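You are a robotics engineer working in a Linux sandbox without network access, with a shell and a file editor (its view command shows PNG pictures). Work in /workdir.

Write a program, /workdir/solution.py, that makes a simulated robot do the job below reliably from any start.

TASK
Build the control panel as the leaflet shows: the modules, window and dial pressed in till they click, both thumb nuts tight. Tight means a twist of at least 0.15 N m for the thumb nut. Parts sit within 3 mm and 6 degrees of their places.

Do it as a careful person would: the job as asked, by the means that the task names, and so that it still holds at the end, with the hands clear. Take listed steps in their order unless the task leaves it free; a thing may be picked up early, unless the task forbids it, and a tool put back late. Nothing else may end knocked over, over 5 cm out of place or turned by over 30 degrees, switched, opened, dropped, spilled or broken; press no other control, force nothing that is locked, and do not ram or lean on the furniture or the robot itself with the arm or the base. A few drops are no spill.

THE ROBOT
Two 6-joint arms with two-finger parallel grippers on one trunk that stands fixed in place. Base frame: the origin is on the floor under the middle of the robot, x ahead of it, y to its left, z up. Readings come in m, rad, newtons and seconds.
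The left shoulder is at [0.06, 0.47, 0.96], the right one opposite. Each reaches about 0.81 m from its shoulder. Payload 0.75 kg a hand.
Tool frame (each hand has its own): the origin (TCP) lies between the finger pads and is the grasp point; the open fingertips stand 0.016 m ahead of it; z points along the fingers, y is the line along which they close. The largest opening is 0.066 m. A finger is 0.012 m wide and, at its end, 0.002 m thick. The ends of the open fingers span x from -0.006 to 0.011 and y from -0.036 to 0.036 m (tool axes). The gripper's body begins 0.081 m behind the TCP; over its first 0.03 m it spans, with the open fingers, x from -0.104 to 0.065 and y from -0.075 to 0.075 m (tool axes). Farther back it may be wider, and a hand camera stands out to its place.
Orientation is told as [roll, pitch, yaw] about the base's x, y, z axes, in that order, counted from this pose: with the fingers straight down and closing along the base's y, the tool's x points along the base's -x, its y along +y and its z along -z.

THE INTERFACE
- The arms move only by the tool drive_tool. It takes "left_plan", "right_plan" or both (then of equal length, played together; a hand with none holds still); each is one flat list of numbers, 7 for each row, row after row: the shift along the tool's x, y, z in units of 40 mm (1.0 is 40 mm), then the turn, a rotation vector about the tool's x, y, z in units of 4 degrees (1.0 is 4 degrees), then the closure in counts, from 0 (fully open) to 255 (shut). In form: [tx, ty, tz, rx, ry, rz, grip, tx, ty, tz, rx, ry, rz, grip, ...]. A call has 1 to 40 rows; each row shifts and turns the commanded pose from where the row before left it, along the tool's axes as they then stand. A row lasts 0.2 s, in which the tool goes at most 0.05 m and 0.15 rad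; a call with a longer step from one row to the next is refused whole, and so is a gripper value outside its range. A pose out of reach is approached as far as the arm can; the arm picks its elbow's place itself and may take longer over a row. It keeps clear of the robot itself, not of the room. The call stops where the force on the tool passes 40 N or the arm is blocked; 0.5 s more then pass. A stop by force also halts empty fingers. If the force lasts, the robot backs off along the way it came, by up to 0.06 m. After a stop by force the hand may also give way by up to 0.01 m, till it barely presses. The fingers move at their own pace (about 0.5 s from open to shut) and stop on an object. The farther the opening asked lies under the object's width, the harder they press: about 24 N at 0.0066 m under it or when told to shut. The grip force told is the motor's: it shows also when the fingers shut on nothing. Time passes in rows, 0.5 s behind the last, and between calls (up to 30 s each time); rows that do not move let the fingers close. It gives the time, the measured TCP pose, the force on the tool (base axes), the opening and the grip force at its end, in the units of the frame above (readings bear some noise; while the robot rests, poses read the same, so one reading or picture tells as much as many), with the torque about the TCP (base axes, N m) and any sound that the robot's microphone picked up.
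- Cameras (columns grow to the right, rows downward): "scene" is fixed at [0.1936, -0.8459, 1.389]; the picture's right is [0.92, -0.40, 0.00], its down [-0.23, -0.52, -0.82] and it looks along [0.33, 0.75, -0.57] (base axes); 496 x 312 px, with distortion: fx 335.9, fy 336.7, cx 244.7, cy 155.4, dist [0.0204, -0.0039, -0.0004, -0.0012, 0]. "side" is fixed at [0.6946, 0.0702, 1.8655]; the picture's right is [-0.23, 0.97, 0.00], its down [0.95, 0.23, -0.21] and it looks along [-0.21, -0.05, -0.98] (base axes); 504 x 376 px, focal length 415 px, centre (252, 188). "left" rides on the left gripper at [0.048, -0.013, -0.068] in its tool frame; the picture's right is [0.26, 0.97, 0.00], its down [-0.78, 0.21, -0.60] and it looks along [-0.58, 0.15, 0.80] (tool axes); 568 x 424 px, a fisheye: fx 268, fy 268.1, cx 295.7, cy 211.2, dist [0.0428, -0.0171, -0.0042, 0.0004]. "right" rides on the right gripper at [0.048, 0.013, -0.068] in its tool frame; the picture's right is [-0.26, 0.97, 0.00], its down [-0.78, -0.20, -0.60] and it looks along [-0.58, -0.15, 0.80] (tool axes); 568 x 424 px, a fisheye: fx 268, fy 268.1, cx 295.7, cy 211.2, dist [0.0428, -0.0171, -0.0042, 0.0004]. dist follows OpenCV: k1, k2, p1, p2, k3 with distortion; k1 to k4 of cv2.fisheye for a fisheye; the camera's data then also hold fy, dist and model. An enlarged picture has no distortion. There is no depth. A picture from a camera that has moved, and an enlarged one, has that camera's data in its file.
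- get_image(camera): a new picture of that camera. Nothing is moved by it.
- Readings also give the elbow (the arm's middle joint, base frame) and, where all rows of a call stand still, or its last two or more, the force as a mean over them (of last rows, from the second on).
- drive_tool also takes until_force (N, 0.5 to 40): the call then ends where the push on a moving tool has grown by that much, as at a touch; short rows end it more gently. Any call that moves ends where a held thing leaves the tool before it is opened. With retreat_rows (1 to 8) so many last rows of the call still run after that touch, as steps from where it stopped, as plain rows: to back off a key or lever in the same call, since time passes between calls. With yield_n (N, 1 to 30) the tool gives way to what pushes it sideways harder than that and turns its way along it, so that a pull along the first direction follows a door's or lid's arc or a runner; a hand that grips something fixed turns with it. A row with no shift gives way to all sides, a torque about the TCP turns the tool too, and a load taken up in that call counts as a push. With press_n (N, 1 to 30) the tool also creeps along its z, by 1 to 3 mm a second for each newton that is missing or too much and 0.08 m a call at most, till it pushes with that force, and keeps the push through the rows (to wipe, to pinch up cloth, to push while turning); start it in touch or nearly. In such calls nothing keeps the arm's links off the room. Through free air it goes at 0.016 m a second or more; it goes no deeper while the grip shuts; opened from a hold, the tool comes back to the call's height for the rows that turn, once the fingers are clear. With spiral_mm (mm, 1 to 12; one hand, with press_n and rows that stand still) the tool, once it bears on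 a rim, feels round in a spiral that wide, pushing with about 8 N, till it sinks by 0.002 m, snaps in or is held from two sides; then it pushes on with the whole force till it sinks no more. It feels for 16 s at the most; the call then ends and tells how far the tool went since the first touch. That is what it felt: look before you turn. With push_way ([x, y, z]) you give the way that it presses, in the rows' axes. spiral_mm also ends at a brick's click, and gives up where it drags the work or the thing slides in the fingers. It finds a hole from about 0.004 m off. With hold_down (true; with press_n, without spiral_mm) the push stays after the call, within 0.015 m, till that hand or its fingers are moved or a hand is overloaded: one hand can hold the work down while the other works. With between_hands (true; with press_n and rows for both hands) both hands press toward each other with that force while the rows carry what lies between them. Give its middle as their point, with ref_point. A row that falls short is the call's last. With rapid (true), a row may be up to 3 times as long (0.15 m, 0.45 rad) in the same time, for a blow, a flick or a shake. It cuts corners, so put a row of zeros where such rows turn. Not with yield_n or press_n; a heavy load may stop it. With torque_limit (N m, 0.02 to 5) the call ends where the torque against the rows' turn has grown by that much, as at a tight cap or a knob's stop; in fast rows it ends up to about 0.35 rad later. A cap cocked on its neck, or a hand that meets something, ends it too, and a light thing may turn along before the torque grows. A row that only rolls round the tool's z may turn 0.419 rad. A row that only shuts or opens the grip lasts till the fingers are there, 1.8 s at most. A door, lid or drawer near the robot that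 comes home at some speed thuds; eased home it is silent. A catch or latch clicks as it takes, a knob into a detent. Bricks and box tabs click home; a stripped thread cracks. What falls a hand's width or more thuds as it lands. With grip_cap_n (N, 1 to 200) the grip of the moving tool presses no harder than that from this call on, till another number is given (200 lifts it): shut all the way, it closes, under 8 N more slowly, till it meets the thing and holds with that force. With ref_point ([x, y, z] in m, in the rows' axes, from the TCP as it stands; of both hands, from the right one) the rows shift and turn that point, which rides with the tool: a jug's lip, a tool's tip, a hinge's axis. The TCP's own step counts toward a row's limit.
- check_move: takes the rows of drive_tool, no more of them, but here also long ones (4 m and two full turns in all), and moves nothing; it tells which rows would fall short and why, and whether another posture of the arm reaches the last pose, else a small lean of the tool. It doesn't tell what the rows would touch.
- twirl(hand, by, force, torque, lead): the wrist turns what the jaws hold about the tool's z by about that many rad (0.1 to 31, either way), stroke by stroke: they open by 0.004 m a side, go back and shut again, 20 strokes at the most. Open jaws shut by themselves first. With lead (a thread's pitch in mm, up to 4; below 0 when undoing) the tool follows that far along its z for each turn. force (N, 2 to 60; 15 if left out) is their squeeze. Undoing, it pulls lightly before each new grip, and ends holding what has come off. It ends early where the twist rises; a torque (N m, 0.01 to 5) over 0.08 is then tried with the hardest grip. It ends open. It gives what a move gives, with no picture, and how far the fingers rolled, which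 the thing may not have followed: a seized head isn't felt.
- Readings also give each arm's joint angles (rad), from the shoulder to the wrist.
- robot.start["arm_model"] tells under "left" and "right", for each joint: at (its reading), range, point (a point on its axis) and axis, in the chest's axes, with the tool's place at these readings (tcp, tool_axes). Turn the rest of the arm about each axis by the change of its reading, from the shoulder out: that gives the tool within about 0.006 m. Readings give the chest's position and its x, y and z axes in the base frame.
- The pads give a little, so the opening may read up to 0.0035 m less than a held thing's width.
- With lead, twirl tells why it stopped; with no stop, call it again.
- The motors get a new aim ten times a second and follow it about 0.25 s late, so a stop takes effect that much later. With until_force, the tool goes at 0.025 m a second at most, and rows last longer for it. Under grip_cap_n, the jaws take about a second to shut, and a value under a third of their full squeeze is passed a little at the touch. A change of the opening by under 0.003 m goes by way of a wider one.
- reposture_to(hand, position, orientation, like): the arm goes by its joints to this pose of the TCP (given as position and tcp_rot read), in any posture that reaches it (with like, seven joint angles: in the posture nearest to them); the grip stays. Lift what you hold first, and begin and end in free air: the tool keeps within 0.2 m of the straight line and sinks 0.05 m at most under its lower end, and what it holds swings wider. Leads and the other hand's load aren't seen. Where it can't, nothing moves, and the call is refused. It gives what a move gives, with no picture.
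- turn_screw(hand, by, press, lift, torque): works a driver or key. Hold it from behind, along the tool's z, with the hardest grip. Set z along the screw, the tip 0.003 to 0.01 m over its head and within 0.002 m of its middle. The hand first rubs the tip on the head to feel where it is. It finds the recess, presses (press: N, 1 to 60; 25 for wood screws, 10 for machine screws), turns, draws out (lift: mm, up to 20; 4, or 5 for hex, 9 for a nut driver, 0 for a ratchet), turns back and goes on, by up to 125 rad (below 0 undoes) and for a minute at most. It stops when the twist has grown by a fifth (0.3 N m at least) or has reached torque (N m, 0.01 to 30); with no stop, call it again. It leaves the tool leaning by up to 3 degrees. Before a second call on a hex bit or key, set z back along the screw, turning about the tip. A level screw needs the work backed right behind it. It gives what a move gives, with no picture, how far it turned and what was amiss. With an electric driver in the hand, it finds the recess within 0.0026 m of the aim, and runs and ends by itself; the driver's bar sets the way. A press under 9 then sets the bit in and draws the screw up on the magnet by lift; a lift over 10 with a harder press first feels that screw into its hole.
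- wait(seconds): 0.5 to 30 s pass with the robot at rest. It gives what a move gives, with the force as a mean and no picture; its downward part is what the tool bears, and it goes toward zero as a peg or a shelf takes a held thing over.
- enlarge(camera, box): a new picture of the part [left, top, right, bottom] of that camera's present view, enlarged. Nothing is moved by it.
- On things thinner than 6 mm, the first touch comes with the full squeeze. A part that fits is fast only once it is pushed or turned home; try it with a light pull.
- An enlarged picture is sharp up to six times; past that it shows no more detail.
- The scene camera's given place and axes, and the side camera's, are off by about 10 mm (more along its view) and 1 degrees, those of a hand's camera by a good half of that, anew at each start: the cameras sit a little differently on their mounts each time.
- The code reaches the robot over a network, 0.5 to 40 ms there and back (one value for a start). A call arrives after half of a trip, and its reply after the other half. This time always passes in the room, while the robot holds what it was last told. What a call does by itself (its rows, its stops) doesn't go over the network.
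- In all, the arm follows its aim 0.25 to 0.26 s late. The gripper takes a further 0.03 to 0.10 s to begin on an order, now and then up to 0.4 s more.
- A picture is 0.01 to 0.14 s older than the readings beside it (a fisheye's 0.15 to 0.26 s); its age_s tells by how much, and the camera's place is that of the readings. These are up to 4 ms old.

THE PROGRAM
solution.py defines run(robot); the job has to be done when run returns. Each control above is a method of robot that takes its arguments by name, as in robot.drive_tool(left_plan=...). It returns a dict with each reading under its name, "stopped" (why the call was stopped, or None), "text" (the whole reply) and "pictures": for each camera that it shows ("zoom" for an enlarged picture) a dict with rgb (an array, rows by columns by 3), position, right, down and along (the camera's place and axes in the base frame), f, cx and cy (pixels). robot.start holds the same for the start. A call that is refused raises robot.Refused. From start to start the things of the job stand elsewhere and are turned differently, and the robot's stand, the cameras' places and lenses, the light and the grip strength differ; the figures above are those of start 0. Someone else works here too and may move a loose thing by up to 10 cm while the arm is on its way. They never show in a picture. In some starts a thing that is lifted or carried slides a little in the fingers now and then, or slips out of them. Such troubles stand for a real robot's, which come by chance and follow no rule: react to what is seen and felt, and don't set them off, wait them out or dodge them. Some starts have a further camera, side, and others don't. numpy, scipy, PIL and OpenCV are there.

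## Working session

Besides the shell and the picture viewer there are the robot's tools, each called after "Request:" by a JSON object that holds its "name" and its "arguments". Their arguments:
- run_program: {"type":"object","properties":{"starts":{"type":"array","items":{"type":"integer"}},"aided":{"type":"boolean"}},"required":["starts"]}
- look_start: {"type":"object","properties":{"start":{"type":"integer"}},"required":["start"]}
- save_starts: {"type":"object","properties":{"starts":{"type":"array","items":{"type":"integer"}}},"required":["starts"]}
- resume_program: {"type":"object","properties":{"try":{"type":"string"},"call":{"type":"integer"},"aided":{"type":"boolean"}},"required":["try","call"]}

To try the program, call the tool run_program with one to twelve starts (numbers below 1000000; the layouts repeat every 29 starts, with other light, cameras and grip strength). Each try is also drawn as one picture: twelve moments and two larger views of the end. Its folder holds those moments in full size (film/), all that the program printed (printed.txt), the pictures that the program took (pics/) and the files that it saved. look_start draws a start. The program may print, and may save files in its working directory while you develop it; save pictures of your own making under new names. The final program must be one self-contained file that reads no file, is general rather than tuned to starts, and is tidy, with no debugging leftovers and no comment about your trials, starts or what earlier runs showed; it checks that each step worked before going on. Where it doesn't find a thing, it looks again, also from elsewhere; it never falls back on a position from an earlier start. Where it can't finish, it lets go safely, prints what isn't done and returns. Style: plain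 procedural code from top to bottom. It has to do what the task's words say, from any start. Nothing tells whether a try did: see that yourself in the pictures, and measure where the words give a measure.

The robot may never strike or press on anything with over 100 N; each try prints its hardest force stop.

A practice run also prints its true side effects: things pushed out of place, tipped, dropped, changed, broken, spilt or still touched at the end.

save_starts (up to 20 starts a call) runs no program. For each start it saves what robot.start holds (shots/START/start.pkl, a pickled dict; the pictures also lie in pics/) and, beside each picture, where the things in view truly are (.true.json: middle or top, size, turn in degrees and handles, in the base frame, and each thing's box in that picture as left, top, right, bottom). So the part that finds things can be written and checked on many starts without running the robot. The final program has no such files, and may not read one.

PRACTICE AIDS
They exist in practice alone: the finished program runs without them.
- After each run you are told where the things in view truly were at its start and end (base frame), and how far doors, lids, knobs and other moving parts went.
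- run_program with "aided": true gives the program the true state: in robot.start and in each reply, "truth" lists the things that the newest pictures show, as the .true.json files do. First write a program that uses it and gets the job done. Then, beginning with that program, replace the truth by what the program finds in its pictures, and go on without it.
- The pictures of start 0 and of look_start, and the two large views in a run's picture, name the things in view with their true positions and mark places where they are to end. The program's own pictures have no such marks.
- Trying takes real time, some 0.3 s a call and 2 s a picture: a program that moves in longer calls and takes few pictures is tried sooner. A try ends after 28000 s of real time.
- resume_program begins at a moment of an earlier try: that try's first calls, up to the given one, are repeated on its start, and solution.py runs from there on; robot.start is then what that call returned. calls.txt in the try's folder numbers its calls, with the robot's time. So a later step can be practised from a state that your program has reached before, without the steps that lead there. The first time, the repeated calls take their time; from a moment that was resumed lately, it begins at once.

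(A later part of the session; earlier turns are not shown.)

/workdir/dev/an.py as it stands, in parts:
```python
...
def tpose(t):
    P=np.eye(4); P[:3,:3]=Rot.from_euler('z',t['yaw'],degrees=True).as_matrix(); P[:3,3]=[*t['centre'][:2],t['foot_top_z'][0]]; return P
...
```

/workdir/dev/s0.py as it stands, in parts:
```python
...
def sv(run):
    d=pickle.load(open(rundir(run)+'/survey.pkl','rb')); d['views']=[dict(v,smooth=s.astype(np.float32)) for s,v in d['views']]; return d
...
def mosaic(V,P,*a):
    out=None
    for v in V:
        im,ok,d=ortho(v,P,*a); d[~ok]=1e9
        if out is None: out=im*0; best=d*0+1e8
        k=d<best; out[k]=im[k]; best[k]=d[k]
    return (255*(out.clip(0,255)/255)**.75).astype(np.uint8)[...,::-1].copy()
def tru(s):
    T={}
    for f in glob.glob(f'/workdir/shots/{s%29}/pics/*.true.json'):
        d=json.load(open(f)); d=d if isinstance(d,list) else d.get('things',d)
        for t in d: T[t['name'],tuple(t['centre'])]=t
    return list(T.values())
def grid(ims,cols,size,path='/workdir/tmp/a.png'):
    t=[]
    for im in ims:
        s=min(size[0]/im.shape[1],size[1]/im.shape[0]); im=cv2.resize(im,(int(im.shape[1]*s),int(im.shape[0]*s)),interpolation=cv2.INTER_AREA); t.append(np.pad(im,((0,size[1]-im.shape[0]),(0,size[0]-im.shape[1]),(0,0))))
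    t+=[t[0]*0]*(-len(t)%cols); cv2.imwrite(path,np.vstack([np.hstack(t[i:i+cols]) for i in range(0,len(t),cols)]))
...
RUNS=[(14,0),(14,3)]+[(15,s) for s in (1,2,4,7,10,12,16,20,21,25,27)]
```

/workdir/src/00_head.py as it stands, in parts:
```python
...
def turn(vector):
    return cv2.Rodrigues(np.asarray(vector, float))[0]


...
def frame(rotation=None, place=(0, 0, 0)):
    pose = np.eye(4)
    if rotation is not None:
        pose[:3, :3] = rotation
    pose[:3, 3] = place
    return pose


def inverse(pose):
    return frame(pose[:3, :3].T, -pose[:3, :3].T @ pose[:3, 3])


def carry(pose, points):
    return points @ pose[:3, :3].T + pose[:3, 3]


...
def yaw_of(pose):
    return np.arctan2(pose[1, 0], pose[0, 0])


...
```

```bash
cd /workdir && cat src/40_arms.py src/50_looking.py
```

```text
# ---------------------------------------------------------------- the arms

JOINTS = [0, 1, 3, 4, 5, 6]
TOOL_DOWN = np.diag([-1.0, 1.0, -1.0])
TOOL_LENGTH = 0.2
FULL_GAP = 0.066
# How far a joint's command leads the joint after it has turned backward, and forward.
LAG = np.array([[-4, -22, -9, -4, -6, -6], [4, 4, 11, 4, 4, 6]]) * 1e-3


def chain(arm, angles):
    """The tool's pose at these joint angles, and its derivative by them."""
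    pose, axes, points = np.eye(4), [], []
    for axis, point, angle in zip(arm["axes"], arm["points"], angles - arm["at"]):
        axes.append(pose[:3, :3] @ axis)
        points.append(carry(pose, point))
        rotation = turn(axis * angle)
        pose = pose @ frame(rotation, point - rotation @ point)
    pose = pose @ arm["tool"]
    return pose, np.hstack([np.cross(axes, pose[:3, 3] - points), axes]).T


def solve(arm, pose, angles):
    """The joint angles near the given ones that bring the tool to the pose."""
    for _ in range(8):
        reached, slope = chain(arm, angles)
        step = np.linalg.solve(slope.T @ slope + 1e-6 * np.eye(6), slope.T @ difference(pose, reached))
        angles = angles + step / max(1, np.abs(step).max() / 0.4)
        if np.abs(step).max() < 2e-3:
            break
    return angles


def take_readings(arm, reply):
    name = arm["name"]
    rotation = Rotation.from_euler("xyz", reply[name + "_tcp_rot"]).as_matrix() @ TOOL_DOWN
    arm["read"] = frame(rotation, reply[name + "_position"])
    arm["angles"] = solve(arm, arm["read"], np.array(reply[name + "_joint angles"])[JOINTS])
    arm["gap"] = reply[name + "_finger_gap"]


def make_arm(robot, name):
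    model = robot.start["arm_model"][name]
    chest = frame(np.transpose(robot.start["chest axes"]), robot.start["chest position"])
    arm = {"robot": robot, "name": name, "grip": 0, "lag": np.zeros(6), "errors": np.zeros(12),
           "at": np.array(model["at"])[JOINTS], "points": carry(chest, np.array(model["point"])[JOINTS]),
           "axes": unit(np.array(model["axis"])[JOINTS] @ chest[:3, :3].T),
           "tool": chest @ frame(turn(turn_vector(np.transpose(model["tool_axes"]))), model["tcp"])}
    arm["shoulder"] = arm["points"][1]
    take_readings(arm, robot.start)
    arm["mount"] = inverse(arm["read"]) @ picture_pose(robot.start["pictures"][name])
    return arm


def tool_pose(arm):
    """Where the tool truly is, allowing for the joints' zero errors."""
    return chain(arm, arm["angles"] + arm["errors"][:6])[0]


def drive(arm, aims, rest=0, **options):
    """Commands the joint angles in aims one row each, then rests for so many rows."""
    last, plan = chain(arm, arm["angles"] + arm["lag"])[0], []
    for angles in aims:
        pose = chain(arm, angles)[0]
        step = inverse(last) @ pose
        shift, vector = step[:3, 3], turn_vector(step[:3, :3])
        count = int(max(np.linalg.norm(shift) / 0.049, np.linalg.norm(vector) / 0.148)) + 1
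        for k in range(count):
            plan += [*(turn(-vector * k / count) @ shift / count / 0.04), *(vector / count / (4 * DEG)), arm["grip"]]
        last = pose
    plan += [0, 0, 0, 0, 0, 0, arm["grip"]] * rest
    aim = aims[-1] if len(aims) else arm["angles"] + arm["lag"]
    for first in range(0, len(plan), 280):
        rows = [float(number) for number in plan[first:first + 280]]
        reply = arm["robot"].drive_tool(**{arm["name"] + "_plan": rows}, **options)
        if reply["stopped"]:
            break
    take_readings(arm, reply)
    arm["lag"] = np.zeros(6) if reply["stopped"] or options else np.clip(aim - arm["angles"], *(2 * LAG))
    return reply


def lean_and_twist(arm, pose):
    """The tool's lean from the upright, and its roll from having the camera toward the shoulder."""
    axis = np.cross(-Z, pose[:3, 2])
    lean = unit(axis) * np.arctan2(np.linalg.norm(axis), -pose[2, 2])
    side = turn(-lean) @ pose[:3, 0]
    inward = arm["shoulder"] - carry(pose, -TOOL_LENGTH * Z)
    return lean, np.arctan2(inward[0] * side[1] - inward[1] * side[0], inward[:2] @ side[:2])


def posed(arm, place, lean, twist):
    leaning = turn(lean)
    inward = arm["shoulder"] - place - TOOL_LENGTH * leaning[:, 2]
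    return frame(leaning @ turn(Z * (np.arctan2(-inward[1], -inward[0]) + twist)) @ TOOL_DOWN, place)


def move(arm, *poses, pace=1.0, rest=0, **options):
    """Takes the tool along straight lines through the poses without winding up the wrist."""
    last, angles, path = tool_pose(arm), arm["angles"] + arm["errors"][:6], []
    for pose in poses:
        ends = [np.hstack([p[:3, 3], *lean_and_twist(arm, p)]) for p in (last, pose)]
        change = ends[1] - ends[0]
        angle = max(np.linalg.norm(change[3:]), np.linalg.norm(difference(pose, last)[3:]))
        count = int(max(np.linalg.norm(change[:3]) / 0.04, angle / 0.13) / pace) + 1
        for state in np.linspace(*ends, count + 1)[1:]:
            angles = solve(arm, posed(arm, state[:3], state[3:6], state[6]), angles)
            path.append(angles - arm["errors"][:6])
        last = pose
    aims, lag, before = [], arm["lag"], arm["angles"]
    for angles in path:
        lag = np.clip(lag + 2 * (angles - before), *LAG)
        aims.append(angles + lag)
        before = angles
    return drive(arm, aims, rest, **options)


# ---------------------------------------------------------------- looking with the hands

REACH = 0.585
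# Corners of a finger in the tool's frame, y counted from its pad: at its tip, then farther back.
FINGER = np.array([[-1.06, 0, 14.85], [9.0, 0, 14.85], [8.8, 2.1, 14.85], [-1.06, 2.1, 14.85],
                   [-13.5, 3.4, -20], [16, 3.4, -20], [15.7, 17.6, -20], [-13.5, 17.6, -20]]) * MM
KNUCKLE = np.array([[-13.5, 3.4, -20], [16, 3.4, -20], [19, 14, -26], [19, 45, -26], [27, 45, -42],
                    [27, 12, -42], [-26, 7, -55], [22, 7, -55], [-20, 45, -55]]) * MM


def on_finger(points, side, gap):
    return (points + gap / 2 * Y) * [1, side, 1]


def finger_shape(gap):
    """The fingers' outline as the hand's own camera sees it."""
    rows = []
    for side in (-1, 1):
        corner = on_finger(FINGER, side, gap)
        for i, j, outward, face, count in ((0, 4, -X, -side * Y, 24), (0, 1, Z, -side * Y, 10), (2, 6, side * Y, X, 24)):
            for point in np.linspace(corner[i], corner[j], 2 * count + 1)[1::2]:
                rows.append([*point, *unit(corner[j] - corner[i]), *outward, *face, 0, -1, 1])
    return {"edges": np.array(rows), "solids": []}


def picture_pose(picture):
    axes = np.transpose([picture["right"], picture["down"], picture["along"]])
    return frame(turn(turn_vector(axes)), picture["position"])


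def camera_mount(arm, errors):
    return nudged(arm["mount"], errors[6:])


def look(arm, points, margin=0.0):
    """An enlarged picture of the points, and of margin metres round them, ready for fitting."""
    lens = arm["robot"].start["pictures"][arm["name"]]
    mount = camera_mount(arm, arm["errors"])
    seen = carry(inverse(tool_pose(arm) @ mount), np.atleast_2d(points))
    angle = np.arctan2(np.linalg.norm(seen[:, :2], axis=1), seen[:, 2])[:, None].clip(0, 1.2)
    radius = lens["f"] * angle * np.polyval([*lens["dist"][::-1], 1], angle ** 2)
    pixels = [lens["cx"], lens["cy"]] + radius * unit(seen[:, :2])
    border = lens["f"] * np.arctan(margin / np.linalg.norm(seen, axis=1, keepdims=True))
    height, width = lens["rgb"].shape[:2]
    low = np.clip((pixels - border).min(0), [50, 0], [width - 110, height - 80])
    high = np.clip((pixels + border).max(0), low + 80, [width - 30, height])
    picture = arm["robot"].enlarge(camera=arm["name"], box=[float(v) for v in (*low, *high)])["pictures"]["zoom"]
    aim = arm["angles"] + arm["lag"]
    arm["angles"] = solve(arm, picture_pose(picture) @ inverse(arm["mount"]), arm["angles"])
    arm["lag"] = aim - arm["angles"]
    view = make_view(picture, tool_pose(arm) @ mount)
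    covered = np.zeros(view["free"].shape, np.uint8)
    for side in (-1, 1):
        for piece in (FINGER, KNUCKLE):
            corners = project(view, carry(inverse(mount), on_finger(piece, side, arm["gap"])))
            cv2.fillConvexPoly(covered, cv2.convexHull(corners.clip(-2e4, 2e4).astype(np.int32)), 1)
    view["free"] = cv2.distanceTransform(1 - covered, cv2.DIST_L2, 3) > 2 + 0.006 * view["f"]
    return view


def stretch(arm, poses):
    """How far the wrist lies from the shoulder."""
    return np.linalg.norm(poses[..., :3, 3] - TOOL_LENGTH * poses[..., :3, 2] - arm["shoulder"], axis=-1)


def viewpoint(arm, target, distance, twist=0.0, lean=-12.0, roll=0.0, slant=20.0):
    """A pose in reach from which the camera sees the target, slant degrees off the fingers' direction.

    The tool leans outward by lean degrees, or by more where the target is too far for that.
    """
    eye = camera_mount(arm, arm["errors"])[:3, 3]
    spot = eye + distance * (np.cos(slant * DEG) * Z - np.sin(slant * DEG) * unit(eye * [1, 1, 0]))
    outward = unit((target - arm["shoulder"]) * [1, 1, 0])
    for lean in np.arange(lean, 60, 2):
        leaning = (lean * np.cross(-Z, outward) + roll * outward) * DEG
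        pose = posed(arm, target, leaning, twist * DEG)
        pose = shifted(pose, target - carry(pose, spot))
        if stretch(arm, pose) < REACH - 0.015:
            break
    return pose


def park(arm):
    """Takes the arm up and aside, clear of the other one."""
    pose = tool_pose(arm)
    wrist = carry(pose, -TOOL_LENGTH * Z) - arm["shoulder"]
    raised = unit(wrist * [1, 1, 0]) * min(np.linalg.norm(wrist[:2]), 0.53) + max(wrist[2], 0.13) * Z
    home = posed(arm, arm["shoulder"] + [0.33, 0, 0.02], np.zeros(3), 0.0)
    if np.linalg.norm(difference(home, pose)[:3]) > 0.04:
        move(arm, shifted(pose, raised - wrist), home)


# ---------------------------------------------------------------- calibration

BENCH_GUESS = 0.75
# Views of the board: distance, twist, lean, roll, slant.
CALIBRATION_VIEWS = [(0.24, 0, -10, 0, 20), (0.22, 35, 5, 8, 20), (0.20, 80, -5, 18, 22), (0.21, 135, 22, 0, 18),
                     (0.18, 45, 22, -14, 12), (0.21, -25, -12, -16, 22), (0.20, -85, 12, 0, 20)]


def green_patch(view):
    """Poses at which the largest green patch of the picture could be the board."""
    red, green, blue = np.log(view["smooth"] + 6).transpose(2, 0, 1)
    lit = green > np.median(green)
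    patch = (green - red > np.median((green - red)[lit]) + 0.2) & (green - blue > np.median((green - blue)[lit]) + 0.1)
    labels, count = ndimage.label(ndimage.binary_closing(ndimage.binary_opening(patch), iterations=4))
    if not count:
        return []
    pixels = np.argwhere(labels == 1 + np.argmax(np.bincount(labels.ravel())[1:]))[:, ::-1]
    middle, sides, angle = cv2.minAreaRect(on_level(view, pixels, BENCH_GUESS + 0.01)[:, :2].astype(np.float32))
    yaw = angle * DEG + (np.pi / 2 if sides[1] > sides[0] else 0)
    eye = view["pose"][:3, 3]
    return [frame(turn(Z * (yaw + half)), eye + scale * ([*middle, BENCH_GUESS + 0.01] - eye))
            for scale in (1, 0.296 / max(*sides, 0.15)) for half in (0, np.pi)]


def calibrate(arms, sightings, board):
    """The joints' zero errors, the cameras' mounting errors and the board's pose that explain the sightings."""
    scale = np.r_[np.tile(np.r_[np.array([2, 1, 1, 3, 3, 3]) * DEG, [6 * MM] * 3, [0.7 * DEG] * 3], len(arms)),
                  [50 * MM] * 3, 2 * DEG, 2 * DEG, 20 * DEG]
    level = frame(turn(Z * yaw_of(board)), board[:3, 3])

    def misfits(x):
        x = x * scale
        result = []
        for k, angles, seen, weights in sightings:
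            errors = x[12 * k:12 * k + 12]
            camera = camera_mount(arms[k], errors)
            if angles is not None:
                camera = inverse(nudged(level, x[-6:])) @ chain(arms[k], angles + errors[:6])[0] @ camera
            misfit = weights @ difference(camera @ seen, np.eye(4))
            result.append(misfit / (1 + misfit @ misfit / 25) ** 0.25)
        return np.r_[np.concatenate(result), x / scale]

    start = np.r_[np.concatenate([arm["errors"] for arm in arms]), difference(board, level)]
    x = least_squares(misfits, start / scale, max_nfev=8).x * scale
    for k, arm in enumerate(arms):
        arm["errors"] = x[12 * k:12 * k + 12]
    return nudged(level, x[-6:])


def sighting(view, found, noise):
    """A fitted pose in the camera's frame, and weights for its misfit in the thing's own axes."""
    axes = np.kron(np.eye(2), found["pose"][:3, :3])
    doubt = np.linalg.inv(axes.T @ found["information"] @ axes + np.eye(6)) + noise
    return inverse(view["pose"]) @ found["pose"], np.linalg.cholesky(np.linalg.inv(doubt)).T


def find_board(arm):
    for aside in (0.0, 0.2, -0.2):
        target = np.array([0.45, aside, BENCH_GUESS])
        move(arm, viewpoint(arm, target, 0.34, twist=np.sign(arm["shoulder"][1]) * 45), rest=2)
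        guesses = green_patch(look(arm, target, 0.4))
        if guesses:
            view = look(arm, carry(guesses[0], BOARD["corners"]), 0.03)
            found = max((seek(view, BOARD, guess, 25, 4) for guess in guesses), key=lambda f: f["share"])
            if found["share"] > 0.55:
                return found["pose"]
    raise RuntimeError("the circuit board isn't found")


def calibrate_arms(arms):
    """Each hand looks at the board and at its own fingers from several sides. Gives the board's pose."""
    sightings = []
    for k, arm in enumerate(arms):
        park(arms[1 - k])
        side = np.sign(arm["shoulder"][1])
        expected = find_board(arm)
        board = board if k else expected
        good = 0
        for n, (distance, twist, lean, roll, slant) in enumerate(CALIBRATION_VIEWS):
            arm["grip"] = 90 * (n % 2)
            target = expected[:3, 3] + side * 0.05 * Y
            move(arm, viewpoint(arm, target, distance, side * twist, lean, side * roll, slant), rest=2)
            view = look(arm, [target, carry(tool_pose(arm), np.array([-0.06, 0, 0.12]))], 0.12)
            own = dict(view, pose=camera_mount(arm, arm["errors"]), free=np.ones_like(view["free"]), maps={})
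            fingers = seek(own, finger_shape(arm["gap"]), np.eye(4), 14 if good < 2 else 3, 0)
            if fingers["share"] > 0.7:
                sightings.append((k, None, *sighting(own, fingers, spread(0.15, 0.1))))
            found = seek(view, BOARD, expected, *((20, 3) if good < 3 else (8, 0)))
            note("calibration", arm["name"], n, fingers["share"], found["share"], difference(found["pose"], expected) / U)
            if found["share"] > 0.55:
                sightings.append((k, arm["angles"], *sighting(view, found, spread(0.5, 0.13))))
                expected = board = calibrate(arms, sightings, board)
                good += 1
        if good < 4:
            raise RuntimeError(f"the {arm['name']} hand doesn't see the circuit board well enough")
    return board
```

```bash
cd /workdir && for f in dev/base.py dev/log.py dev/h.py dev/e9.py dev/e10.py dev/s0.py dev/s1.py dev/cad.py dev/cv.py dev/c11.py dev/an.py; do echo "#### $f"; cat $f; done
```

```text
#### dev/base.py
import numpy as np, cv2, pickle, time
from scipy.spatial.transform import Rotation as Rot
R0=np.diag([-1.,1,-1])
class Log:
    def __init__(s,robot):
        s.r=robot; s.start=robot.start; s.f=open('log.pkl','wb'); s.put('start',{},robot.start); s.last=robot.start
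    def put(s,name,kw,r):
        q={k:(v if k!='pictures' else {c:{a:b for a,b in p.items() if a!='rgb'} for c,p in v.items()}) for k,v in r.items()}
        pickle.dump((name,kw,q,time.time()),s.f); s.f.flush()
    def __getattr__(s,name):
        def f(**kw):
            r=getattr(s.r,name)(**kw); s.put(name,kw,r)
            if 'left_position' in r: s.last=r
            return r
        return f
def pose(r,h):
    return np.array(r[h+'_position']), Rot.from_euler('xyz',r[h+'_tcp_rot']).as_matrix()@R0
def ori(roll=0,pitch=0,yaw=0): return Rot.from_euler('xyz',[roll,pitch,yaw],degrees=True).as_matrix()@R0
def rows_to(p0,Ra,p1,Rb,grip,step=.045,n=None):
    rv=Rot.from_matrix(Ra.T@Rb).as_rotvec()
    n=n or int(max(1,np.ceil(np.linalg.norm(p1-p0)/step),np.ceil(np.linalg.norm(rv)/.14)))
    out=[];R=Ra
    for i in range(n):
        out+=list(R.T@(p1-p0)/n/.04)+list(np.degrees(rv/n)/4)+[grip]
        R=R@Rot.from_rotvec(rv/n).as_matrix()
    return [float(x) for x in out]
def go(robot,h,p,R,grip=0,still=2,**kw):
    p0,Ra=pose(robot.last,h)
    r=robot.drive_tool(**{h+'_plan':rows_to(p0,Ra,np.array(p,float),R,grip)+[0,0,0,0,0,0,grip]*still},**kw)
    if r['stopped']: print('STOP',r['stopped'])
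    return r
def camR(p): return np.array([p['right'],p['down'],p['along']]).T
def fish(p,d):
    r=np.hypot(d[0],d[1]); th=np.arctan2(r,d[2]); k=p['dist']
    td=th*(1+k[0]*th**2+k[1]*th**4+k[2]*th**6+k[3]*th**8)
    return np.array([p['cx']+p['f']*td*d[0]/r,p['cy']+p['fy']*td*d[1]/r])
def mount(robot,h):
    p=robot.start['pictures'][h]; t,R=pose(robot.start,h)
    return R.T@(p['position']-t),R.T@camR(p)
def zoom(robot,h,X,half):
    t,R=pose(robot.last,h); c,C=mount(robot,h)
    d=(R@C).T@(np.array(X)-t-R@c); u=fish(robot.start['pictures'][h],d); w=268*np.arctan(half/np.linalg.norm(d))
    u=np.clip(u,[w,w],[568-w,424-w])
    return robot.enlarge(camera=h,box=[float(x) for x in (u[0]-w,u[1]-w,u[0]+w,u[1]+w)])
def aim(robot,h,X,dist,yaw,pitch,off,grip=0):
    "put X at dist from the camera, off degrees from tool z toward the fingers"
    R=ori(pitch=pitch,yaw=yaw); c,C=mount(robot,h); a=np.radians(off)
    p=np.array(X)-R@(c+dist*np.array([-np.sin(a),-c[1]/.048*np.sin(a),np.cos(a)]))
    go(robot,h,p,R,grip)
#### dev/log.py


import pickle, time
np.set_printoptions(precision=2,suppress=True,linewidth=200)
class Log:
    def __init__(s,robot):
        s.r=robot; s.start=robot.start; s.Refused=robot.Refused; s.f=open('log.pkl','wb'); s.put('start',{},robot.start); s.last=robot.start; s.n=0
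    def put(s,name,kw,r):
        q={k:(v if k!='pictures' else {c:{a:b for a,b in p.items() if a!='rgb'} for c,p in v.items()}) for k,v in r.items()}
        pickle.dump((name,kw,q,time.time()),s.f); s.f.flush()
    def __getattr__(s,name):
        def f(**kw):
            r=getattr(s.r,name)(**kw); s.put(name,kw,r); s.n+=1
            if 'left_position' in r: s.last=r
            return r
        return f
U=np.repeat([MM,DEG],3)
def note(*a): print(*[('%.2f'%x if isinstance(x,(float,np.floating)) else ' '.join(str(np.round(x,1)).split()) if isinstance(x,np.ndarray) else x) for x in a],file=open('notes.txt','a'))
#### dev/h.py
PAD=np.array([3.5,0,10])*MM
def hand(point,az,tilt,flip=False):
    d=np.array([np.cos(az*DEG),np.sin(az*DEG),0]); R=turn(np.cross(-Z,d)*tilt*DEG)@turn(Z*(az+180*flip)*DEG)@TOOL_DOWN
    return frame(R,np.array(point)-R@PAD)
def grip(arm,mm,**k):
    arm['grip']=float(np.clip(255*(1-mm/66),0,255)); r=drive(arm,[],2,**k); print('  gap',arm['gap'],r[arm['name']+'_grip_force'],r['stopped']); return r
def settle(arm,P,tol=1.3):
    b=np.zeros(6)
    for i in range(4):
        Q=nudged(P,b); move(arm,shifted(Q,.02*Z),shifted(Q,.008*Z),Q,rest=1); e=difference(P,tool_pose(arm))
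        if np.hypot(*e[:2])<tol*MM and abs(e[2])<2*MM: break
        b+=.7*e
    print('  settle',i,e/U)
def tr(robot,*names):
    r=robot.get_image(camera='side')
    for t in r['truth']:
        if t['name'] in names and (t['name']!='grey push button' or t['centre'][1]<.1): print('  TRUE',t['name'],t['centre'],t['yaw'],t['tilt'],t['foot_top_z'])
def press(arm,n,sp=None,rows=3):
    a=tool_pose(arm); k=dict(spiral_mm=sp) if sp else {}
    t=arm['robot'].last['time']; r=drive(arm,[],rows,press_n=n,push_way=[float(x) for x in -a[2,:3]],**k)
    print('  press',n,sp,difference(tool_pose(arm),a)/U,'dt %.1f'%(r['time']-t),r['stopped'],[l for l in r['text'].split('\n') if not l.startswith(('left_','right_','time','chest'))],r[arm['name']+'_ft_force']); return r
def arms0(robot):
    L,R=make_arm(robot,'left'),make_arm(robot,'right')
    R['errors'][:6]=np.array([.5,.02,.19,-.25,-1.76,-4.9])*DEG; L['errors'][:6]=np.array([.06,-.72,.87,1.9,-2.84,.3])*DEG
    return L,R
def snap(arm): arm['robot'].enlarge(camera=arm['name'],box=[190,90,400,300])
#### dev/e9.py
STIFF=np.array([70,220,200,50,60,20.])
def pushes(arm,items,rest=0):
    aims=[];q=arm['angles']+arm['errors'][:6]
    for P,F in items:
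        q=solve(arm,P,q); aims.append(q-arm['errors'][:6]+arm['bias']+chain(arm,q)[1][:3].T@F/STIFF)
    r=drive(arm,aims,rest)
    if r['stopped']: print(r['stopped'])
    else: arm['lag']=aims[-1]-arm['angles']
    x=[l for l in r['text'].split('\n') if not l.startswith(('left','right','time','chest'))]
    if x: print(x)
    return r
def rel(robot,bx,by):
    T={t['name']:t for t in robot.get_image(camera='side')['truth'] if t['centre'][1]<.1}
    b=T['circuit board']; t=T['grey push button']
    S=np.array(b['centre'])+turn(Z*b['yaw']*DEG)@[bx*MM,by*MM,0]; S[2]=.769
    d=S-[*t['centre'][:2],t['foot_top_z'][0]]; print('  rel',d*1e3,t['tilt'],b['centre'],b['yaw']); return d
def run(robot):
    robot=Log(robot); L,R=arms0(robot); rng=np.random.default_rng(0); R['grip']=147
    G=hand([.357,-.049,.773],45,20); move(R,shifted(G,.06*Z)); settle(R,shifted(G,.015*Z)); move(R,G,rest=1); grip(R,0); G=tool_pose(R)
    move(R,shifted(G,.07*Z)); P=shifted(G,np.array([.530,-.076,.749+.03])-[.357,-.049,.749]); move(R,shifted(P,.04*Z)); settle(R,P)
    for mode in 'PPPPTTTTTTSSS':
        P0=shifted(tool_pose(R),rel(robot,32,-25)); P0[:3,:3]=G[:3,:3]; a=rng.uniform(0,6.28); off=np.array([np.cos(a),np.sin(a),0])*{'P':0,'T':1.5,'S':2}[mode]*MM
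        P=shifted(P0,off); print(mode,off*1e3); foot=carry(P,PAD)-.024*Z
        def st(t): print('   ',t,difference(tool_pose(R),P0)/U,robot.last['right_ft_force'])
        if mode=='P':
            settle(R,shifted(P,.003*Z)); R['bias']=R['lag']; A=tool_pose(R); A[2,3]=P[2,3]
            pushes(R,[(A,0*Z),(shifted(A,-.002*Z),-1*Z),(shifted(A,-.003*Z),-2*Z)],2); st('peck')
        if mode=='T':
            a=rng.uniform(0,6.28); u=np.array([np.cos(a),np.sin(a),0]); print('   u',u)
            def at(al,du,dz): return frame(None,foot+du*MM*u+dz*MM*Z)@frame(turn(np.cross(Z,u)*al*DEG))@frame(None,-foot)@P
            settle(R,at(7,-4,3),2); R['bias']=R['lag']
            pushes(R,[(at(7,-4,0),0*Z),(at(7,-4,-1),-2*Z)]); st('touch')
            pushes(R,[(at(7,d,-1),-2*Z+f*u) for d,f in ((-2,.5),(0,1),(1,2),(2,2.5))],1); st('slid')
            pushes(R,[(at(al,1,z),-2*Z+f*u) for al,z,f in ((5,-1,2.5),(3,-2,2),(1,-3,1),(0,-4,0))],1); st('up')
        if mode=='S':
            settle(R,shifted(P,.003*Z)); press(R,8,4); st('spiral')
        R['bias']=LAG.mean(0); A=tool_pose(R); pushes(R,[(A,0*Z),(A,3*Z)]); move(R,shifted(P0,.012*Z),pace=.3,rest=1)
#### dev/e10.py
def run(robot):
    robot=Log(robot); arms=[make_arm(robot,n) for n in ('right','left')]; t=time.process_time()
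    board=calibrate_arms(arms)
    for a in arms: note(a['errors'][:6]/DEG,a['errors'][6:]/U)
    note(difference(board,np.eye(4))/U,time.process_time()-t)
    views=[]
    for k in (1,0):
        arm=arms[k]; park(arms[1-k]); side=np.sign(arm['shoulder'][1]); arm['grip']=0
        for y in sorted([y for y in board[1,3]+np.arange(-.45,.5,.18) if y*side>0],key=abs):
            for x in (board[0,3]+.01,board[0,3]+.18):
                target=np.array([x,y,.75]); d=target-arm['shoulder']
                move(arm,viewpoint(arm,target,.29,twist=-np.arctan2(d[1],d[0])/DEG,lean=-5,slant=16),rest=2)
                v=look(arm,target+.03*np.array([Y,-Y]),.125); views.append((v['smooth'].astype(np.float16),{k:v[k] for k in v if k!='smooth'}))
    pickle.dump(dict(board=board,views=views,errors=[a['errors'] for a in arms]),open('survey.pkl','wb'))
#### dev/s0.py
import os; os.environ['OPENBLAS_NUM_THREADS']='1'
from an import *
G=lib(); globals().update({k:v for k,v in G.items() if k[0]!='_'}); U=G['U']=np.repeat([MM,DEG],3)
def note(*a): print(*[('%.2f'%x if isinstance(x,(float,np.floating)) else ' '.join(str(np.round(x,1)).split()) if isinstance(x,np.ndarray) else x) for x in a],flush=True)
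G['note']=note
def sv(run):
    d=pickle.load(open(rundir(run)+'/survey.pkl','rb')); d['views']=[dict(v,smooth=s.astype(np.float32)) for s,v in d['views']]; return d
def ortho(v,P,x0,x1,y0,y1,res):
    xs,ys=np.meshgrid(np.arange(x0,x1,res),np.arange(y1,y0,-res)); u=project(v,carry(inverse(v['pose'])@P,np.dstack([xs,ys,0*xs])))
    return sample(v['smooth'],u),in_sight(v,u.reshape(-1,2)).reshape(xs.shape),np.linalg.norm(u-np.array(v['free'].shape[::-1])/2,axis=2)
def mosaic(V,P,*a):
    out=None
    for v in V:
        im,ok,d=ortho(v,P,*a); d[~ok]=1e9
        if out is None: out=im*0; best=d*0+1e8
        k=d<best; out[k]=im[k]; best[k]=d[k]
    return (255*(out.clip(0,255)/255)**.75).astype(np.uint8)[...,::-1].copy()
def tru(s):
    T={}
    for f in glob.glob(f'/workdir/shots/{s%29}/pics/*.true.json'):
        d=json.load(open(f)); d=d if isinstance(d,list) else d.get('things',d)
        for t in d: T[t['name'],tuple(t['centre'])]=t
    return list(T.values())
def grid(ims,cols,size,path='/workdir/tmp/a.png'):
    t=[]
    for im in ims:
        s=min(size[0]/im.shape[1],size[1]/im.shape[0]); im=cv2.resize(im,(int(im.shape[1]*s),int(im.shape[0]*s)),interpolation=cv2.INTER_AREA); t.append(np.pad(im,((0,size[1]-im.shape[0]),(0,size[0]-im.shape[1]),(0,0))))
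    t+=[t[0]*0]*(-len(t)%cols); cv2.imwrite(path,np.vstack([np.hstack(t[i:i+cols]) for i in range(0,len(t),cols)]))
def joint(build,par,views,P,sig=1.5,iters=12,dev=(.5,.1),psig=(5,1),w0=8):
    keys=list(par); p0=dict(par); par=dict(par); n=len(keys); devs=[np.zeros(6) for v in views]; P0=P; K=np.linalg.inv(spread(*dev)); KP=np.linalg.inv(spread(*psig))
    for wd in np.geomspace(w0,1.2,iters):
        m=build(**par); ms=[build(**{**par,k:par[k]+1e-4}) for k in keys]
        H=np.zeros((n+6,n+6)); H[:n,:n]=np.eye(n)/sig**2; H[n:,n:]=KP; b=np.r_[np.array([p0[k]-par[k] for k in keys])/sig**2,KP@difference(P0,P)]; back=[];sh=[]
        for i,v in enumerate(views):
            Q=nudged(P,devs[i]); line=outline(v,m,Q,limit=3000); off,st=edge_candidates(v,line,int(2*wd+3))
            votes=st*np.exp(-.5*(off/wd)**2); tot=votes.sum(1); miss=(votes*off).sum(1)/(tot+1e-9); w=line['weight']*tot/(tot+.15)*.5/wd**2; sh.append(np.average(tot>.1,weights=line['weight']))
            _,J=edge_motion(v,line,Q); eye=(inverse(Q)@v['pose'])[:3,3]
            A=np.array([((edge_points(q['edges'][line['index']],eye)[0]-line['points'])@Q[:3,:3].T*J[:,:3]).sum(1)/1e-4 for q in ms]).T
            A[np.abs(A)>100]=0; A=np.c_[A,J]
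            S=np.linalg.inv(J.T@(J*w[:,None])+K); B=A.T@(J*w[:,None]); c=J.T@(w*miss)-K@devs[i]
            H+=A.T@(A*w[:,None])-B@S@B.T; b+=A.T@(w*miss)-B@S@c; back.append((S,B,c))
        d=np.linalg.solve(H,b); P=nudged(P,d[n:])
        for i,(S,B,c) in enumerate(back): devs[i]=devs[i]+S@(c-B.T@d)
        for k,x in zip(keys,d): par[k]+=x
    sd=np.sqrt(np.diag(np.linalg.inv(H)))
    print(', '.join('%s=%.2f(%.2f)'%(k,par[k],s) for k,s in zip(keys,sd))); print('  ',np.round(sh,2),P[:3,3]*1e3,turn_vector(P[:3,:3])/DEG)
    return par,[draw(G,v,[(build(**par),nudged(P,d))],.6) for v,d in zip(views,devs)],P
def tri(views,px):
    A=0;b=0
    for v,u in zip(views,px):
        d=v['pose'][:3,:3]@unit(np.r_[np.array(u)-v['centre'],v['f']]); M=np.eye(3)-np.outer(d,d); A=A+M;b=b+M@v['pose'][:3,3]
    return np.linalg.solve(A,b)

RUNS=[(14,0),(14,3)]+[(15,s) for s in (1,2,4,7,10,12,16,20,21,25,27)]
#### dev/s1.py
from s0 import *
def kit(w,f,rx,ry,px,py,od,idd,rh,b1,b2,by,bl,bw,f1,f2,fx,fl,lx,lw,ly):
    return shape(3,prism(0,(300+f)/2,w,300-f,-9,0,weight=(1,.3)),*[prism(rx+i*px,ry+j*py,od,None,0,rh,holes=[(rx+i*px,ry+j*py,idd,None)]) for i in (-1,0,1) for j in (-.5,.5)],
       *[prism(x,by,bw,bl,0,9) for x in (b1,b2)],*[prism(fx,y,fl,bw,0,9) for y in (f1,f2)],prism(lx,ly+1,lw,2,0,1,weight=(0,.3)))
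par=dict(w=900,f=-228,rx=-260,ry=0,px=50,py=56,od=24,idd=16,rh=8,b1=-112,b2=68,by=-135,bl=80,bw=8,f1=-138,f2=60,fx=248,fl=110,lx=-30,lw=420,ly=116)
if __name__=='__main__':
  ims=[]
  for r in RUNS:
    if r[1] not in (1,2,4,12,16,20,21,25): continue
    d=sv(r); T={t['name']:t for t in tru(r[1])}; H=tpose(T['panel housing']); B=tpose(T['circuit board'])
    if r[1]==1: H=frame(turn(-Z*np.pi/2),[.557,-.035,.749])
    Bm=frame(turn(Z*yaw_of(d['board'])),[*d['board'][:2,3],B[2,3]]); K=Bm@inverse(B)@H
    im=mosaic(d['views'],K,-.56,.6,-.29,.26,.0015)
    for p in kit(**par)['edges'][::2,:3]: cv2.circle(im,(int((p[0]+.56)/.0015),int((.26-p[1])/.0015)),0,(255,0,255))
    cv2.putText(im,str(r[1]),(4,20),0,.7,(0,255,255),2); ims.append(im)
  grid(ims,2,(774,367))
#### dev/cad.py
from an import *
G=lib(); globals().update({k:v for k,v in G.items() if k[0]!='_'})
def cadfit(build,par,views,poses,sig=1.5,iters=5,fixed=()):
    keys=[k for k in par if k not in fixed]; p0=dict(par); par=dict(par)
    for it in range(iters):
        m=build(**par); ms=[build(**{**par,k:par[k]+1e-4}) for k in keys]
        n=len(keys); H=np.eye(n)/sig**2; b=np.array([p0[k]-par[k] for k in keys])/sig**2; sh=[]
        for i,v in enumerate(views):
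            r=fit(v,m,poses[i],poses[i],spread(10,4),reach=8); poses[i]=P=r['pose']; sh.append(r['share'])
            line=outline(v,m,P,limit=3000); off,st=edge_candidates(v,line,7)
            wd=max(1.2,3.5-it*.7)
            votes=st*np.exp(-.5*(off/wd)**2); tot=votes.sum(1); miss=(votes*off).sum(1)/(tot+1e-9); w=line['weight']*tot/(tot+.15)*.3
            _,J=edge_motion(v,line,P); eye=(inverse(P)@v['pose'])[:3,3]
            A=np.array([((edge_points(q['edges'][line['index']],eye)[0]-line['points'])@P[:3,:3].T*J[:,:3]).sum(1)/1e-4 for q in ms]).T
            A[np.abs(A)>100]=0
            S=np.linalg.inv(J.T@(J*w[:,None])+np.linalg.inv(spread(10,4))); B=A.T@(J*w[:,None])
            H+=A.T@(A*w[:,None])-B@S@B.T; b+=A.T@(w*miss)-B@S@(J.T@(w*miss))
        d=np.linalg.solve(H,b)
        for k,x in zip(keys,d): par[k]+=x
    sd=np.sqrt(np.diag(np.linalg.inv(H)))
    print(', '.join('%s=%.2f(%.2f)'%(k,par[k],s) for k,s in zip(keys,sd))); print(np.round(sh,2))
    return par
def init(run,names,m,P,rad=70,shrink=4):
    views=[];poses=[]
    for n in names:
        p=pic(run,n); v=make_view(p,p['T'])
        best=None
        for a in (-3,0,3):
          for dz in (-.008,0,.008):
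            Q=v['pose']@frame(turn(Z*a*DEG),Z*dz)@inverse(v['pose'])@P
            s,Q=slide(v,m,Q,rad,shrink); r=fit(v,m,Q,Q,spread(10,4),reach=16); r=fit(v,m,r['pose'],Q,spread(10,4))
            if best is None or r['share']>best['share']: best=r
        views.append(v); poses.append(best['pose'])
    return views,poses
#### dev/cv.py
from c3 import *
C=pickle.load(open('calx.pkl','rb'))
def cview(run,n):
    z=[z for z in zooms(run) if z[0]=='%03d_zoom'%n][0]; h=z[1]['camera']; m,x=C[run[1],h]; p=pic(run,n)
    q=np.array(z[2][h+'_joint angles'])[JI]
    v=make_view(p,model(x,m,dict(q=q,F=chain(m,q)[0],read=p['T']),'')); v['h']=h; v['r']=z[2]; v['read']=p['T']; return v
def joint(build,par,views,P,sig=1.5,iters=12,dev=(.5,.1),psig=(5,1),w0=8):
    keys=list(par); p0=dict(par); par=dict(par); n=len(keys); devs=[np.zeros(6) for v in views]; P0=P; K=np.linalg.inv(spread(*dev)); KP=np.linalg.inv(spread(*psig))
    for wd in np.geomspace(w0,1.2,iters):
        m=build(**par); ms=[build(**{**par,k:par[k]+1e-4}) for k in keys]
        H=np.zeros((n+6,n+6)); H[:n,:n]=np.eye(n)/sig**2; H[n:,n:]=KP; b=np.r_[np.array([p0[k]-par[k] for k in keys])/sig**2,KP@difference(P0,P)]; back=[];sh=[]
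        for i,v in enumerate(views):
            Q=nudged(P,devs[i]); line=outline(v,m,Q,limit=3000); off,st=edge_candidates(v,line,int(2*wd+3))
            votes=st*np.exp(-.5*(off/wd)**2); tot=votes.sum(1); miss=(votes*off).sum(1)/(tot+1e-9); w=line['weight']*tot/(tot+.15)*.5/wd**2; sh.append(np.average(tot>.1,weights=line['weight']))
            _,J=edge_motion(v,line,Q); eye=(inverse(Q)@v['pose'])[:3,3]
            A=np.array([((edge_points(q['edges'][line['index']],eye)[0]-line['points'])@Q[:3,:3].T*J[:,:3]).sum(1)/1e-4 for q in ms]).T
            A[np.abs(A)>100]=0; A=np.c_[A,J]
            S=np.linalg.inv(J.T@(J*w[:,None])+K); B=A.T@(J*w[:,None]); c=J.T@(w*miss)-K@devs[i]
            H+=A.T@(A*w[:,None])-B@S@B.T; b+=A.T@(w*miss)-B@S@c; back.append((S,B,c))
        d=np.linalg.solve(H,b); P=nudged(P,d[n:])
        for i,(S,B,c) in enumerate(back): devs[i]=devs[i]+S@(c-B.T@d)
        for k,x in zip(keys,d): par[k]+=x
    sd=np.sqrt(np.diag(np.linalg.inv(H)))
    print(', '.join('%s=%.2f(%.2f)'%(k,par[k],s) for k,s in zip(keys,sd))); print('  ',np.round(sh,2),P[:3,3]*1e3,turn_vector(P[:3,:3])/DEG)
    return par,[draw(G,v,[(build(**par),nudged(P,d))],.6) for v,d in zip(views,devs)],P
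def tri(views,px):
    A=0;b=0
    for v,u in zip(views,px):
        d=v['pose'][:3,:3]@unit(np.r_[np.array(u)-v['centre'],v['f']]); M=np.eye(3)-np.outer(d,d); A=A+M;b=b+M@v['pose'][:3,3]
    return np.linalg.solve(A,b)
#### dev/c11.py
from cv import *
T=truth(7); out=[]
def go(build,par,ns,P,run=(7,0),w0=1.6,show=-1,tilt=.7,sig=1):
    V=[cview(run,n) for n in ns]; m=build(**par)
    for v in V:
        Q=slide(v,m,P,v['f']*.025,3)[1]; Q=fit(v,m,Q,Q,spread(1,np.array([tilt,tilt,1.5])),reach=8)['pose']
        v['pose']=shifted(v['pose'],carry(P,m['high']/2*Z)-carry(Q,m['high']/2*Z))
    par,ims,P=joint(build,par,V,P,sig=sig,w0=w0,dev=(.7,.2),psig=(.7,tilt))
    u=outline(V[show],build(**par),P)['pixels']; a=np.maximum(u.min(0)-15,0).astype(int); b=(u.max(0)+15).astype(int); out.append(ims[show][a[1]:b[1],a[0]:b[0]])
go(lambda w,d,b,sy,sw,sd:shape(1,prism(0,0,w,d,0,18,b),prism(0,sy,sw,sd,18,18,shade=1)),dict(w=80,d=30,b=.8,sy=-12,sw=72,sd=2.5),(64,66),tpose(T['display module'][0]),w0=4,sig=3)
go(lambda w,h,b,s,sb:shape(1,prism(0,0,w,w,0,h,b),prism(0,0,s,None,h,36,sb)),dict(w=28,h=12,b=.8,s=6,sb=1),(68,70),tpose(T['selector switch'][0]),w0=4)
go(lambda w,b:shape(1,prism(0,0,w,None,0,30,b)),dict(w=14,b=1.5),(73,75),tpose(T['red push button'][0]),w0=3)
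go(lambda w,d,h,b:shape(1,prism(0,0,w,d,0,h,b)),dict(w=20,d=15,h=16,b=.8),(77,79),tpose(T['relay'][0]),w0=3)
go(lambda w,h,b,i:shape(1,prism(0,0,w,None,0,h,b,[(0,0,i,None)])),dict(w=40,h=10,b=.8,i=7),(86,88),tpose(T['light ring'][0]),w0=3)
go(lambda w,h,b,i:shape(1,prism(0,0,w,None,0,h,b),prism(0,0,i,None,h,h,shade=1)),dict(w=14,h=15,b=.8,i=3.5),(90,93),tpose(T['buzzer'][0]),w0=3)
K=tpose(T['panel housing'][0])
go(lambda o,i,h,x,y:shape(1,*[prism(x+a*50,y,o,None,0,h,0,[(x+a*50,y,i,None)],shade=1) for a in (0,1)]),dict(o=24,i=15,h=5,x=-260,y=-27.5),(68,70),K,w0=2)
def housing(L,D,H,rx,rh,bd,pd,ph,sd,w):
    P=[prism(0,0,L,D,0,H,0,[(0,0,L-2*w,D-2*w)],0)]
    P+=[prism(x,0,3,92,3,rh,shade=1,weight=(.5,0)) for x in (-rx,0,rx)]
    for x in (-138,138): P+=[prism(x,0,bd,None,3,8),prism(x,0,pd,None,8,ph,1.2),prism(x,0,sd,None,ph,45,1)]
    return shape(1.5,*P,prism(0,0,L-2*w-.1,D-2*w-.1,0,3,weight=(.5,0)))
go(housing,dict(L=306,D=102,H=20,rx=80,rh=8,bd=18,pd=12,ph=30,sd=6,w=3),(28,33,37,42,44,46,97,26),K,w0=1.3,tilt=.2,sig=.5)
import s0; s0.grid(out,4,(380,330))
#### dev/an.py
import pickle,glob,numpy as np,json,cv2,sys
from scipy.spatial.transform import Rotation as Rot
sys.path.insert(0,'/workdir/tmp')
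from mont import mont
np.set_printoptions(precision=3,suppress=True,linewidth=200)
def rundir(n):
    if isinstance(n,tuple): return glob.glob('/workdir/runs/%03d_start%d'%n)[0]
    return n if isinstance(n,str) else sorted(glob.glob('/workdir/runs/%03d_*'%n))[0]
def load(n):
    out=[]
    with open(rundir(n)+'/log.pkl','rb') as f:
        while True:
            try: out.append(pickle.load(f))
            except (EOFError,pickle.UnpicklingError): break
    return out
def fk(m,q,chest=(0,0,.96)):
    R=np.eye(3);t=np.zeros(3);A=[];P=[]
    for i in (0,1,3,4,5,6):
        a=np.array(m['axis'][i]);a/=np.linalg.norm(a);p=np.array(m['point'][i])
        A.append(R@a);P.append(R@p+t)
        Ri=Rot.from_rotvec(a*(q[i]-m['at'][i])).as_matrix()
        t=R@(p-Ri@p)+t;R=R@Ri
    p=R@np.array(m['tcp'])+t
    A=np.array(A);P=np.array(P)
    J=np.vstack([np.cross(A,p-P).T,A.T])
    return p+chest,R@np.array(m['tool_axes']).T,J
def lib(pattern='[0-9]*'):
    g={}
    for f in sorted(glob.glob('/workdir/src/%s.py'%pattern)): exec(compile(open(f).read(),f,'exec'),g)
    return g
def pic(run,name):
    if isinstance(name,int): name='%03d_zoom'%name
    b=rundir(run)+'/pics/'+name
    p=json.load(open(b+'.json')); p['rgb']=cv2.imread(b+'.png')[...,::-1].copy()
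    for k in ('position','right','down','along'): p[k]=np.array(p[k])
    T=np.eye(4); U,_,V=np.linalg.svd(np.array([p['right'],p['down'],p['along']]).T); T[:3,:3]=U@V; T[:3,3]=p['position']; p['T']=T
    return p
def truth(run):
    T={}
    for t in load(run)[0][2]['truth']: T.setdefault(t['name'],[]).append(t)
    return T
def tpose(t):
    P=np.eye(4); P[:3,:3]=Rot.from_euler('z',t['yaw'],degrees=True).as_matrix(); P[:3,3]=[*t['centre'][:2],t['foot_top_z'][0]]; return P
def draw(G,view,items,gamma=.7,txt=None):
    im=(255*(np.clip(view['smooth'],0,255)/255)**gamma).astype(np.uint8)[...,::-1].copy()
    im[~view['free']]=im[~view['free']]//2+np.uint8([50,0,0])
    for k,(m,P) in enumerate(items):
        for u in G['outline'](view,m,P,[it for j,it in enumerate(items) if j!=k],limit=1500)['pixels']:
            cv2.circle(im,tuple(int(x) for x in np.round(u*16)),10,[(255,0,255),(0,255,255),(0,0,255),(255,255,0)][k%4],-1,cv2.LINE_AA,4)
    if txt: cv2.putText(im,txt,(4,20),0,.7,(0,255,255),2)
    return im
def zooms(run):
    "list of (picture name, kw, last reading, log index)"
    L=load(run); names=sorted(glob.glob(rundir(run)+'/pics/*zoom.png'),key=lambda f:int(f.split('/')[-1].split('_')[0])); out=[]
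    for i,(name,kw,r,t) in enumerate(L):
        if 'left_position' in r: last=r
        if name=='enlarge' and len(out)<len(names): out.append((names[len(out)].split('/')[-1][:-4],kw,last,i))
    return out
```

View /workdir/start0/pics/000_scene.png

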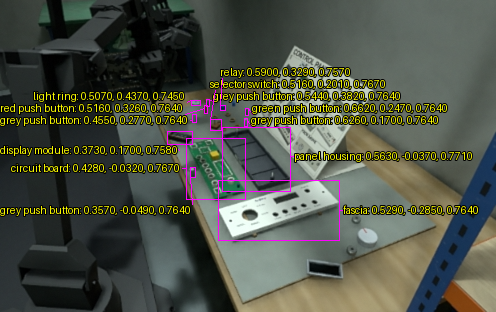

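```bash
cd /workdir/dev && cat > s3.py <<'E'
from s0 import *
ims=[]
for r in RUNS:
    if r[1] not in (0,4,20): continue
    d=sv(r); T={t['name']:t for t in tru(r[1])}; H=tpose(T['panel housing']); B=tpose(T['circuit board'])
    Bm=frame(turn(Z*yaw_of(d['board'])),[*d['board'][:2,3],B[2,3]]); K=Bm@inverse(B)@H
    im=mosaic(d['views'],K,-.6,.6,-.29,.22,.001); ims.append(im); print(len(d['views']),d['views'][0]['smooth'].shape,d['views'][0]['f'])
grid(ims,1,(1200,510))
E
python3 s3.py; python3 - <<'E'
import sys; sys.path.insert(0,'/workdir/dev')
from s0 import *
import collections
R=collections.defaultdict(list)
for s in range(29):
    T=tru(s); H=[t for t in T if t['name']=='panel housing'][0]; P=tpose(H)
    if s==1: P=frame(turn(-Z*np.pi/2),[.557,-.035,.749])
    for t in T: R[t['name']].append([*carry(inverse(P),np.array(t['centre']))[:2]*1e3,*np.array(t['centre'][:2])*1e3])
for k,v in R.items(): v=np.array(v); print(k,len(v),v.min(0).round(),v.max(0).round())
E
```

```text
12 (568, 568, 3) 401.9
12 (568, 568, 3) 400.9
12 (568, 568, 3) 400.9
panel housing 29 [ -33.   -0.  482. -185.] [  0.  27. 584. 202.]
circuit board 29 [ -47. -186.  324. -184.] [  62. -116.  445.  206.]
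grey push button 116 [-494. -221.  278. -213.] [ 28. 139. 696. 624.]
green push button 29 [-411. -222.  274.  -46.] [-19. 110. 667. 406.]
red push button 29 [-507. -220.  276. -144.] [ 13. 100. 640. 509.]
light ring 29 [-494. -196.  334.  164.] [-190.  120.  684.  539.]
fascia 29 [ 229.  -93.  421. -573.] [404. 139. 704. -46.]
display module 29 [-462. -190.  306.    7.] [-136.  107.  629.  621.]
selector switch 29 [-505. -215.  269.   30.] [-95. 119. 629. 601.]
relay 58 [-472. -219.  309.   60.] [  1.  97. 662. 480.]
coding plug 29 [-506. -216.  273.    1.] [-38.  91. 629. 441.]
buzzer 29 [-464. -216.  295.  -76.] [-114.   98.  639.  617.]
```

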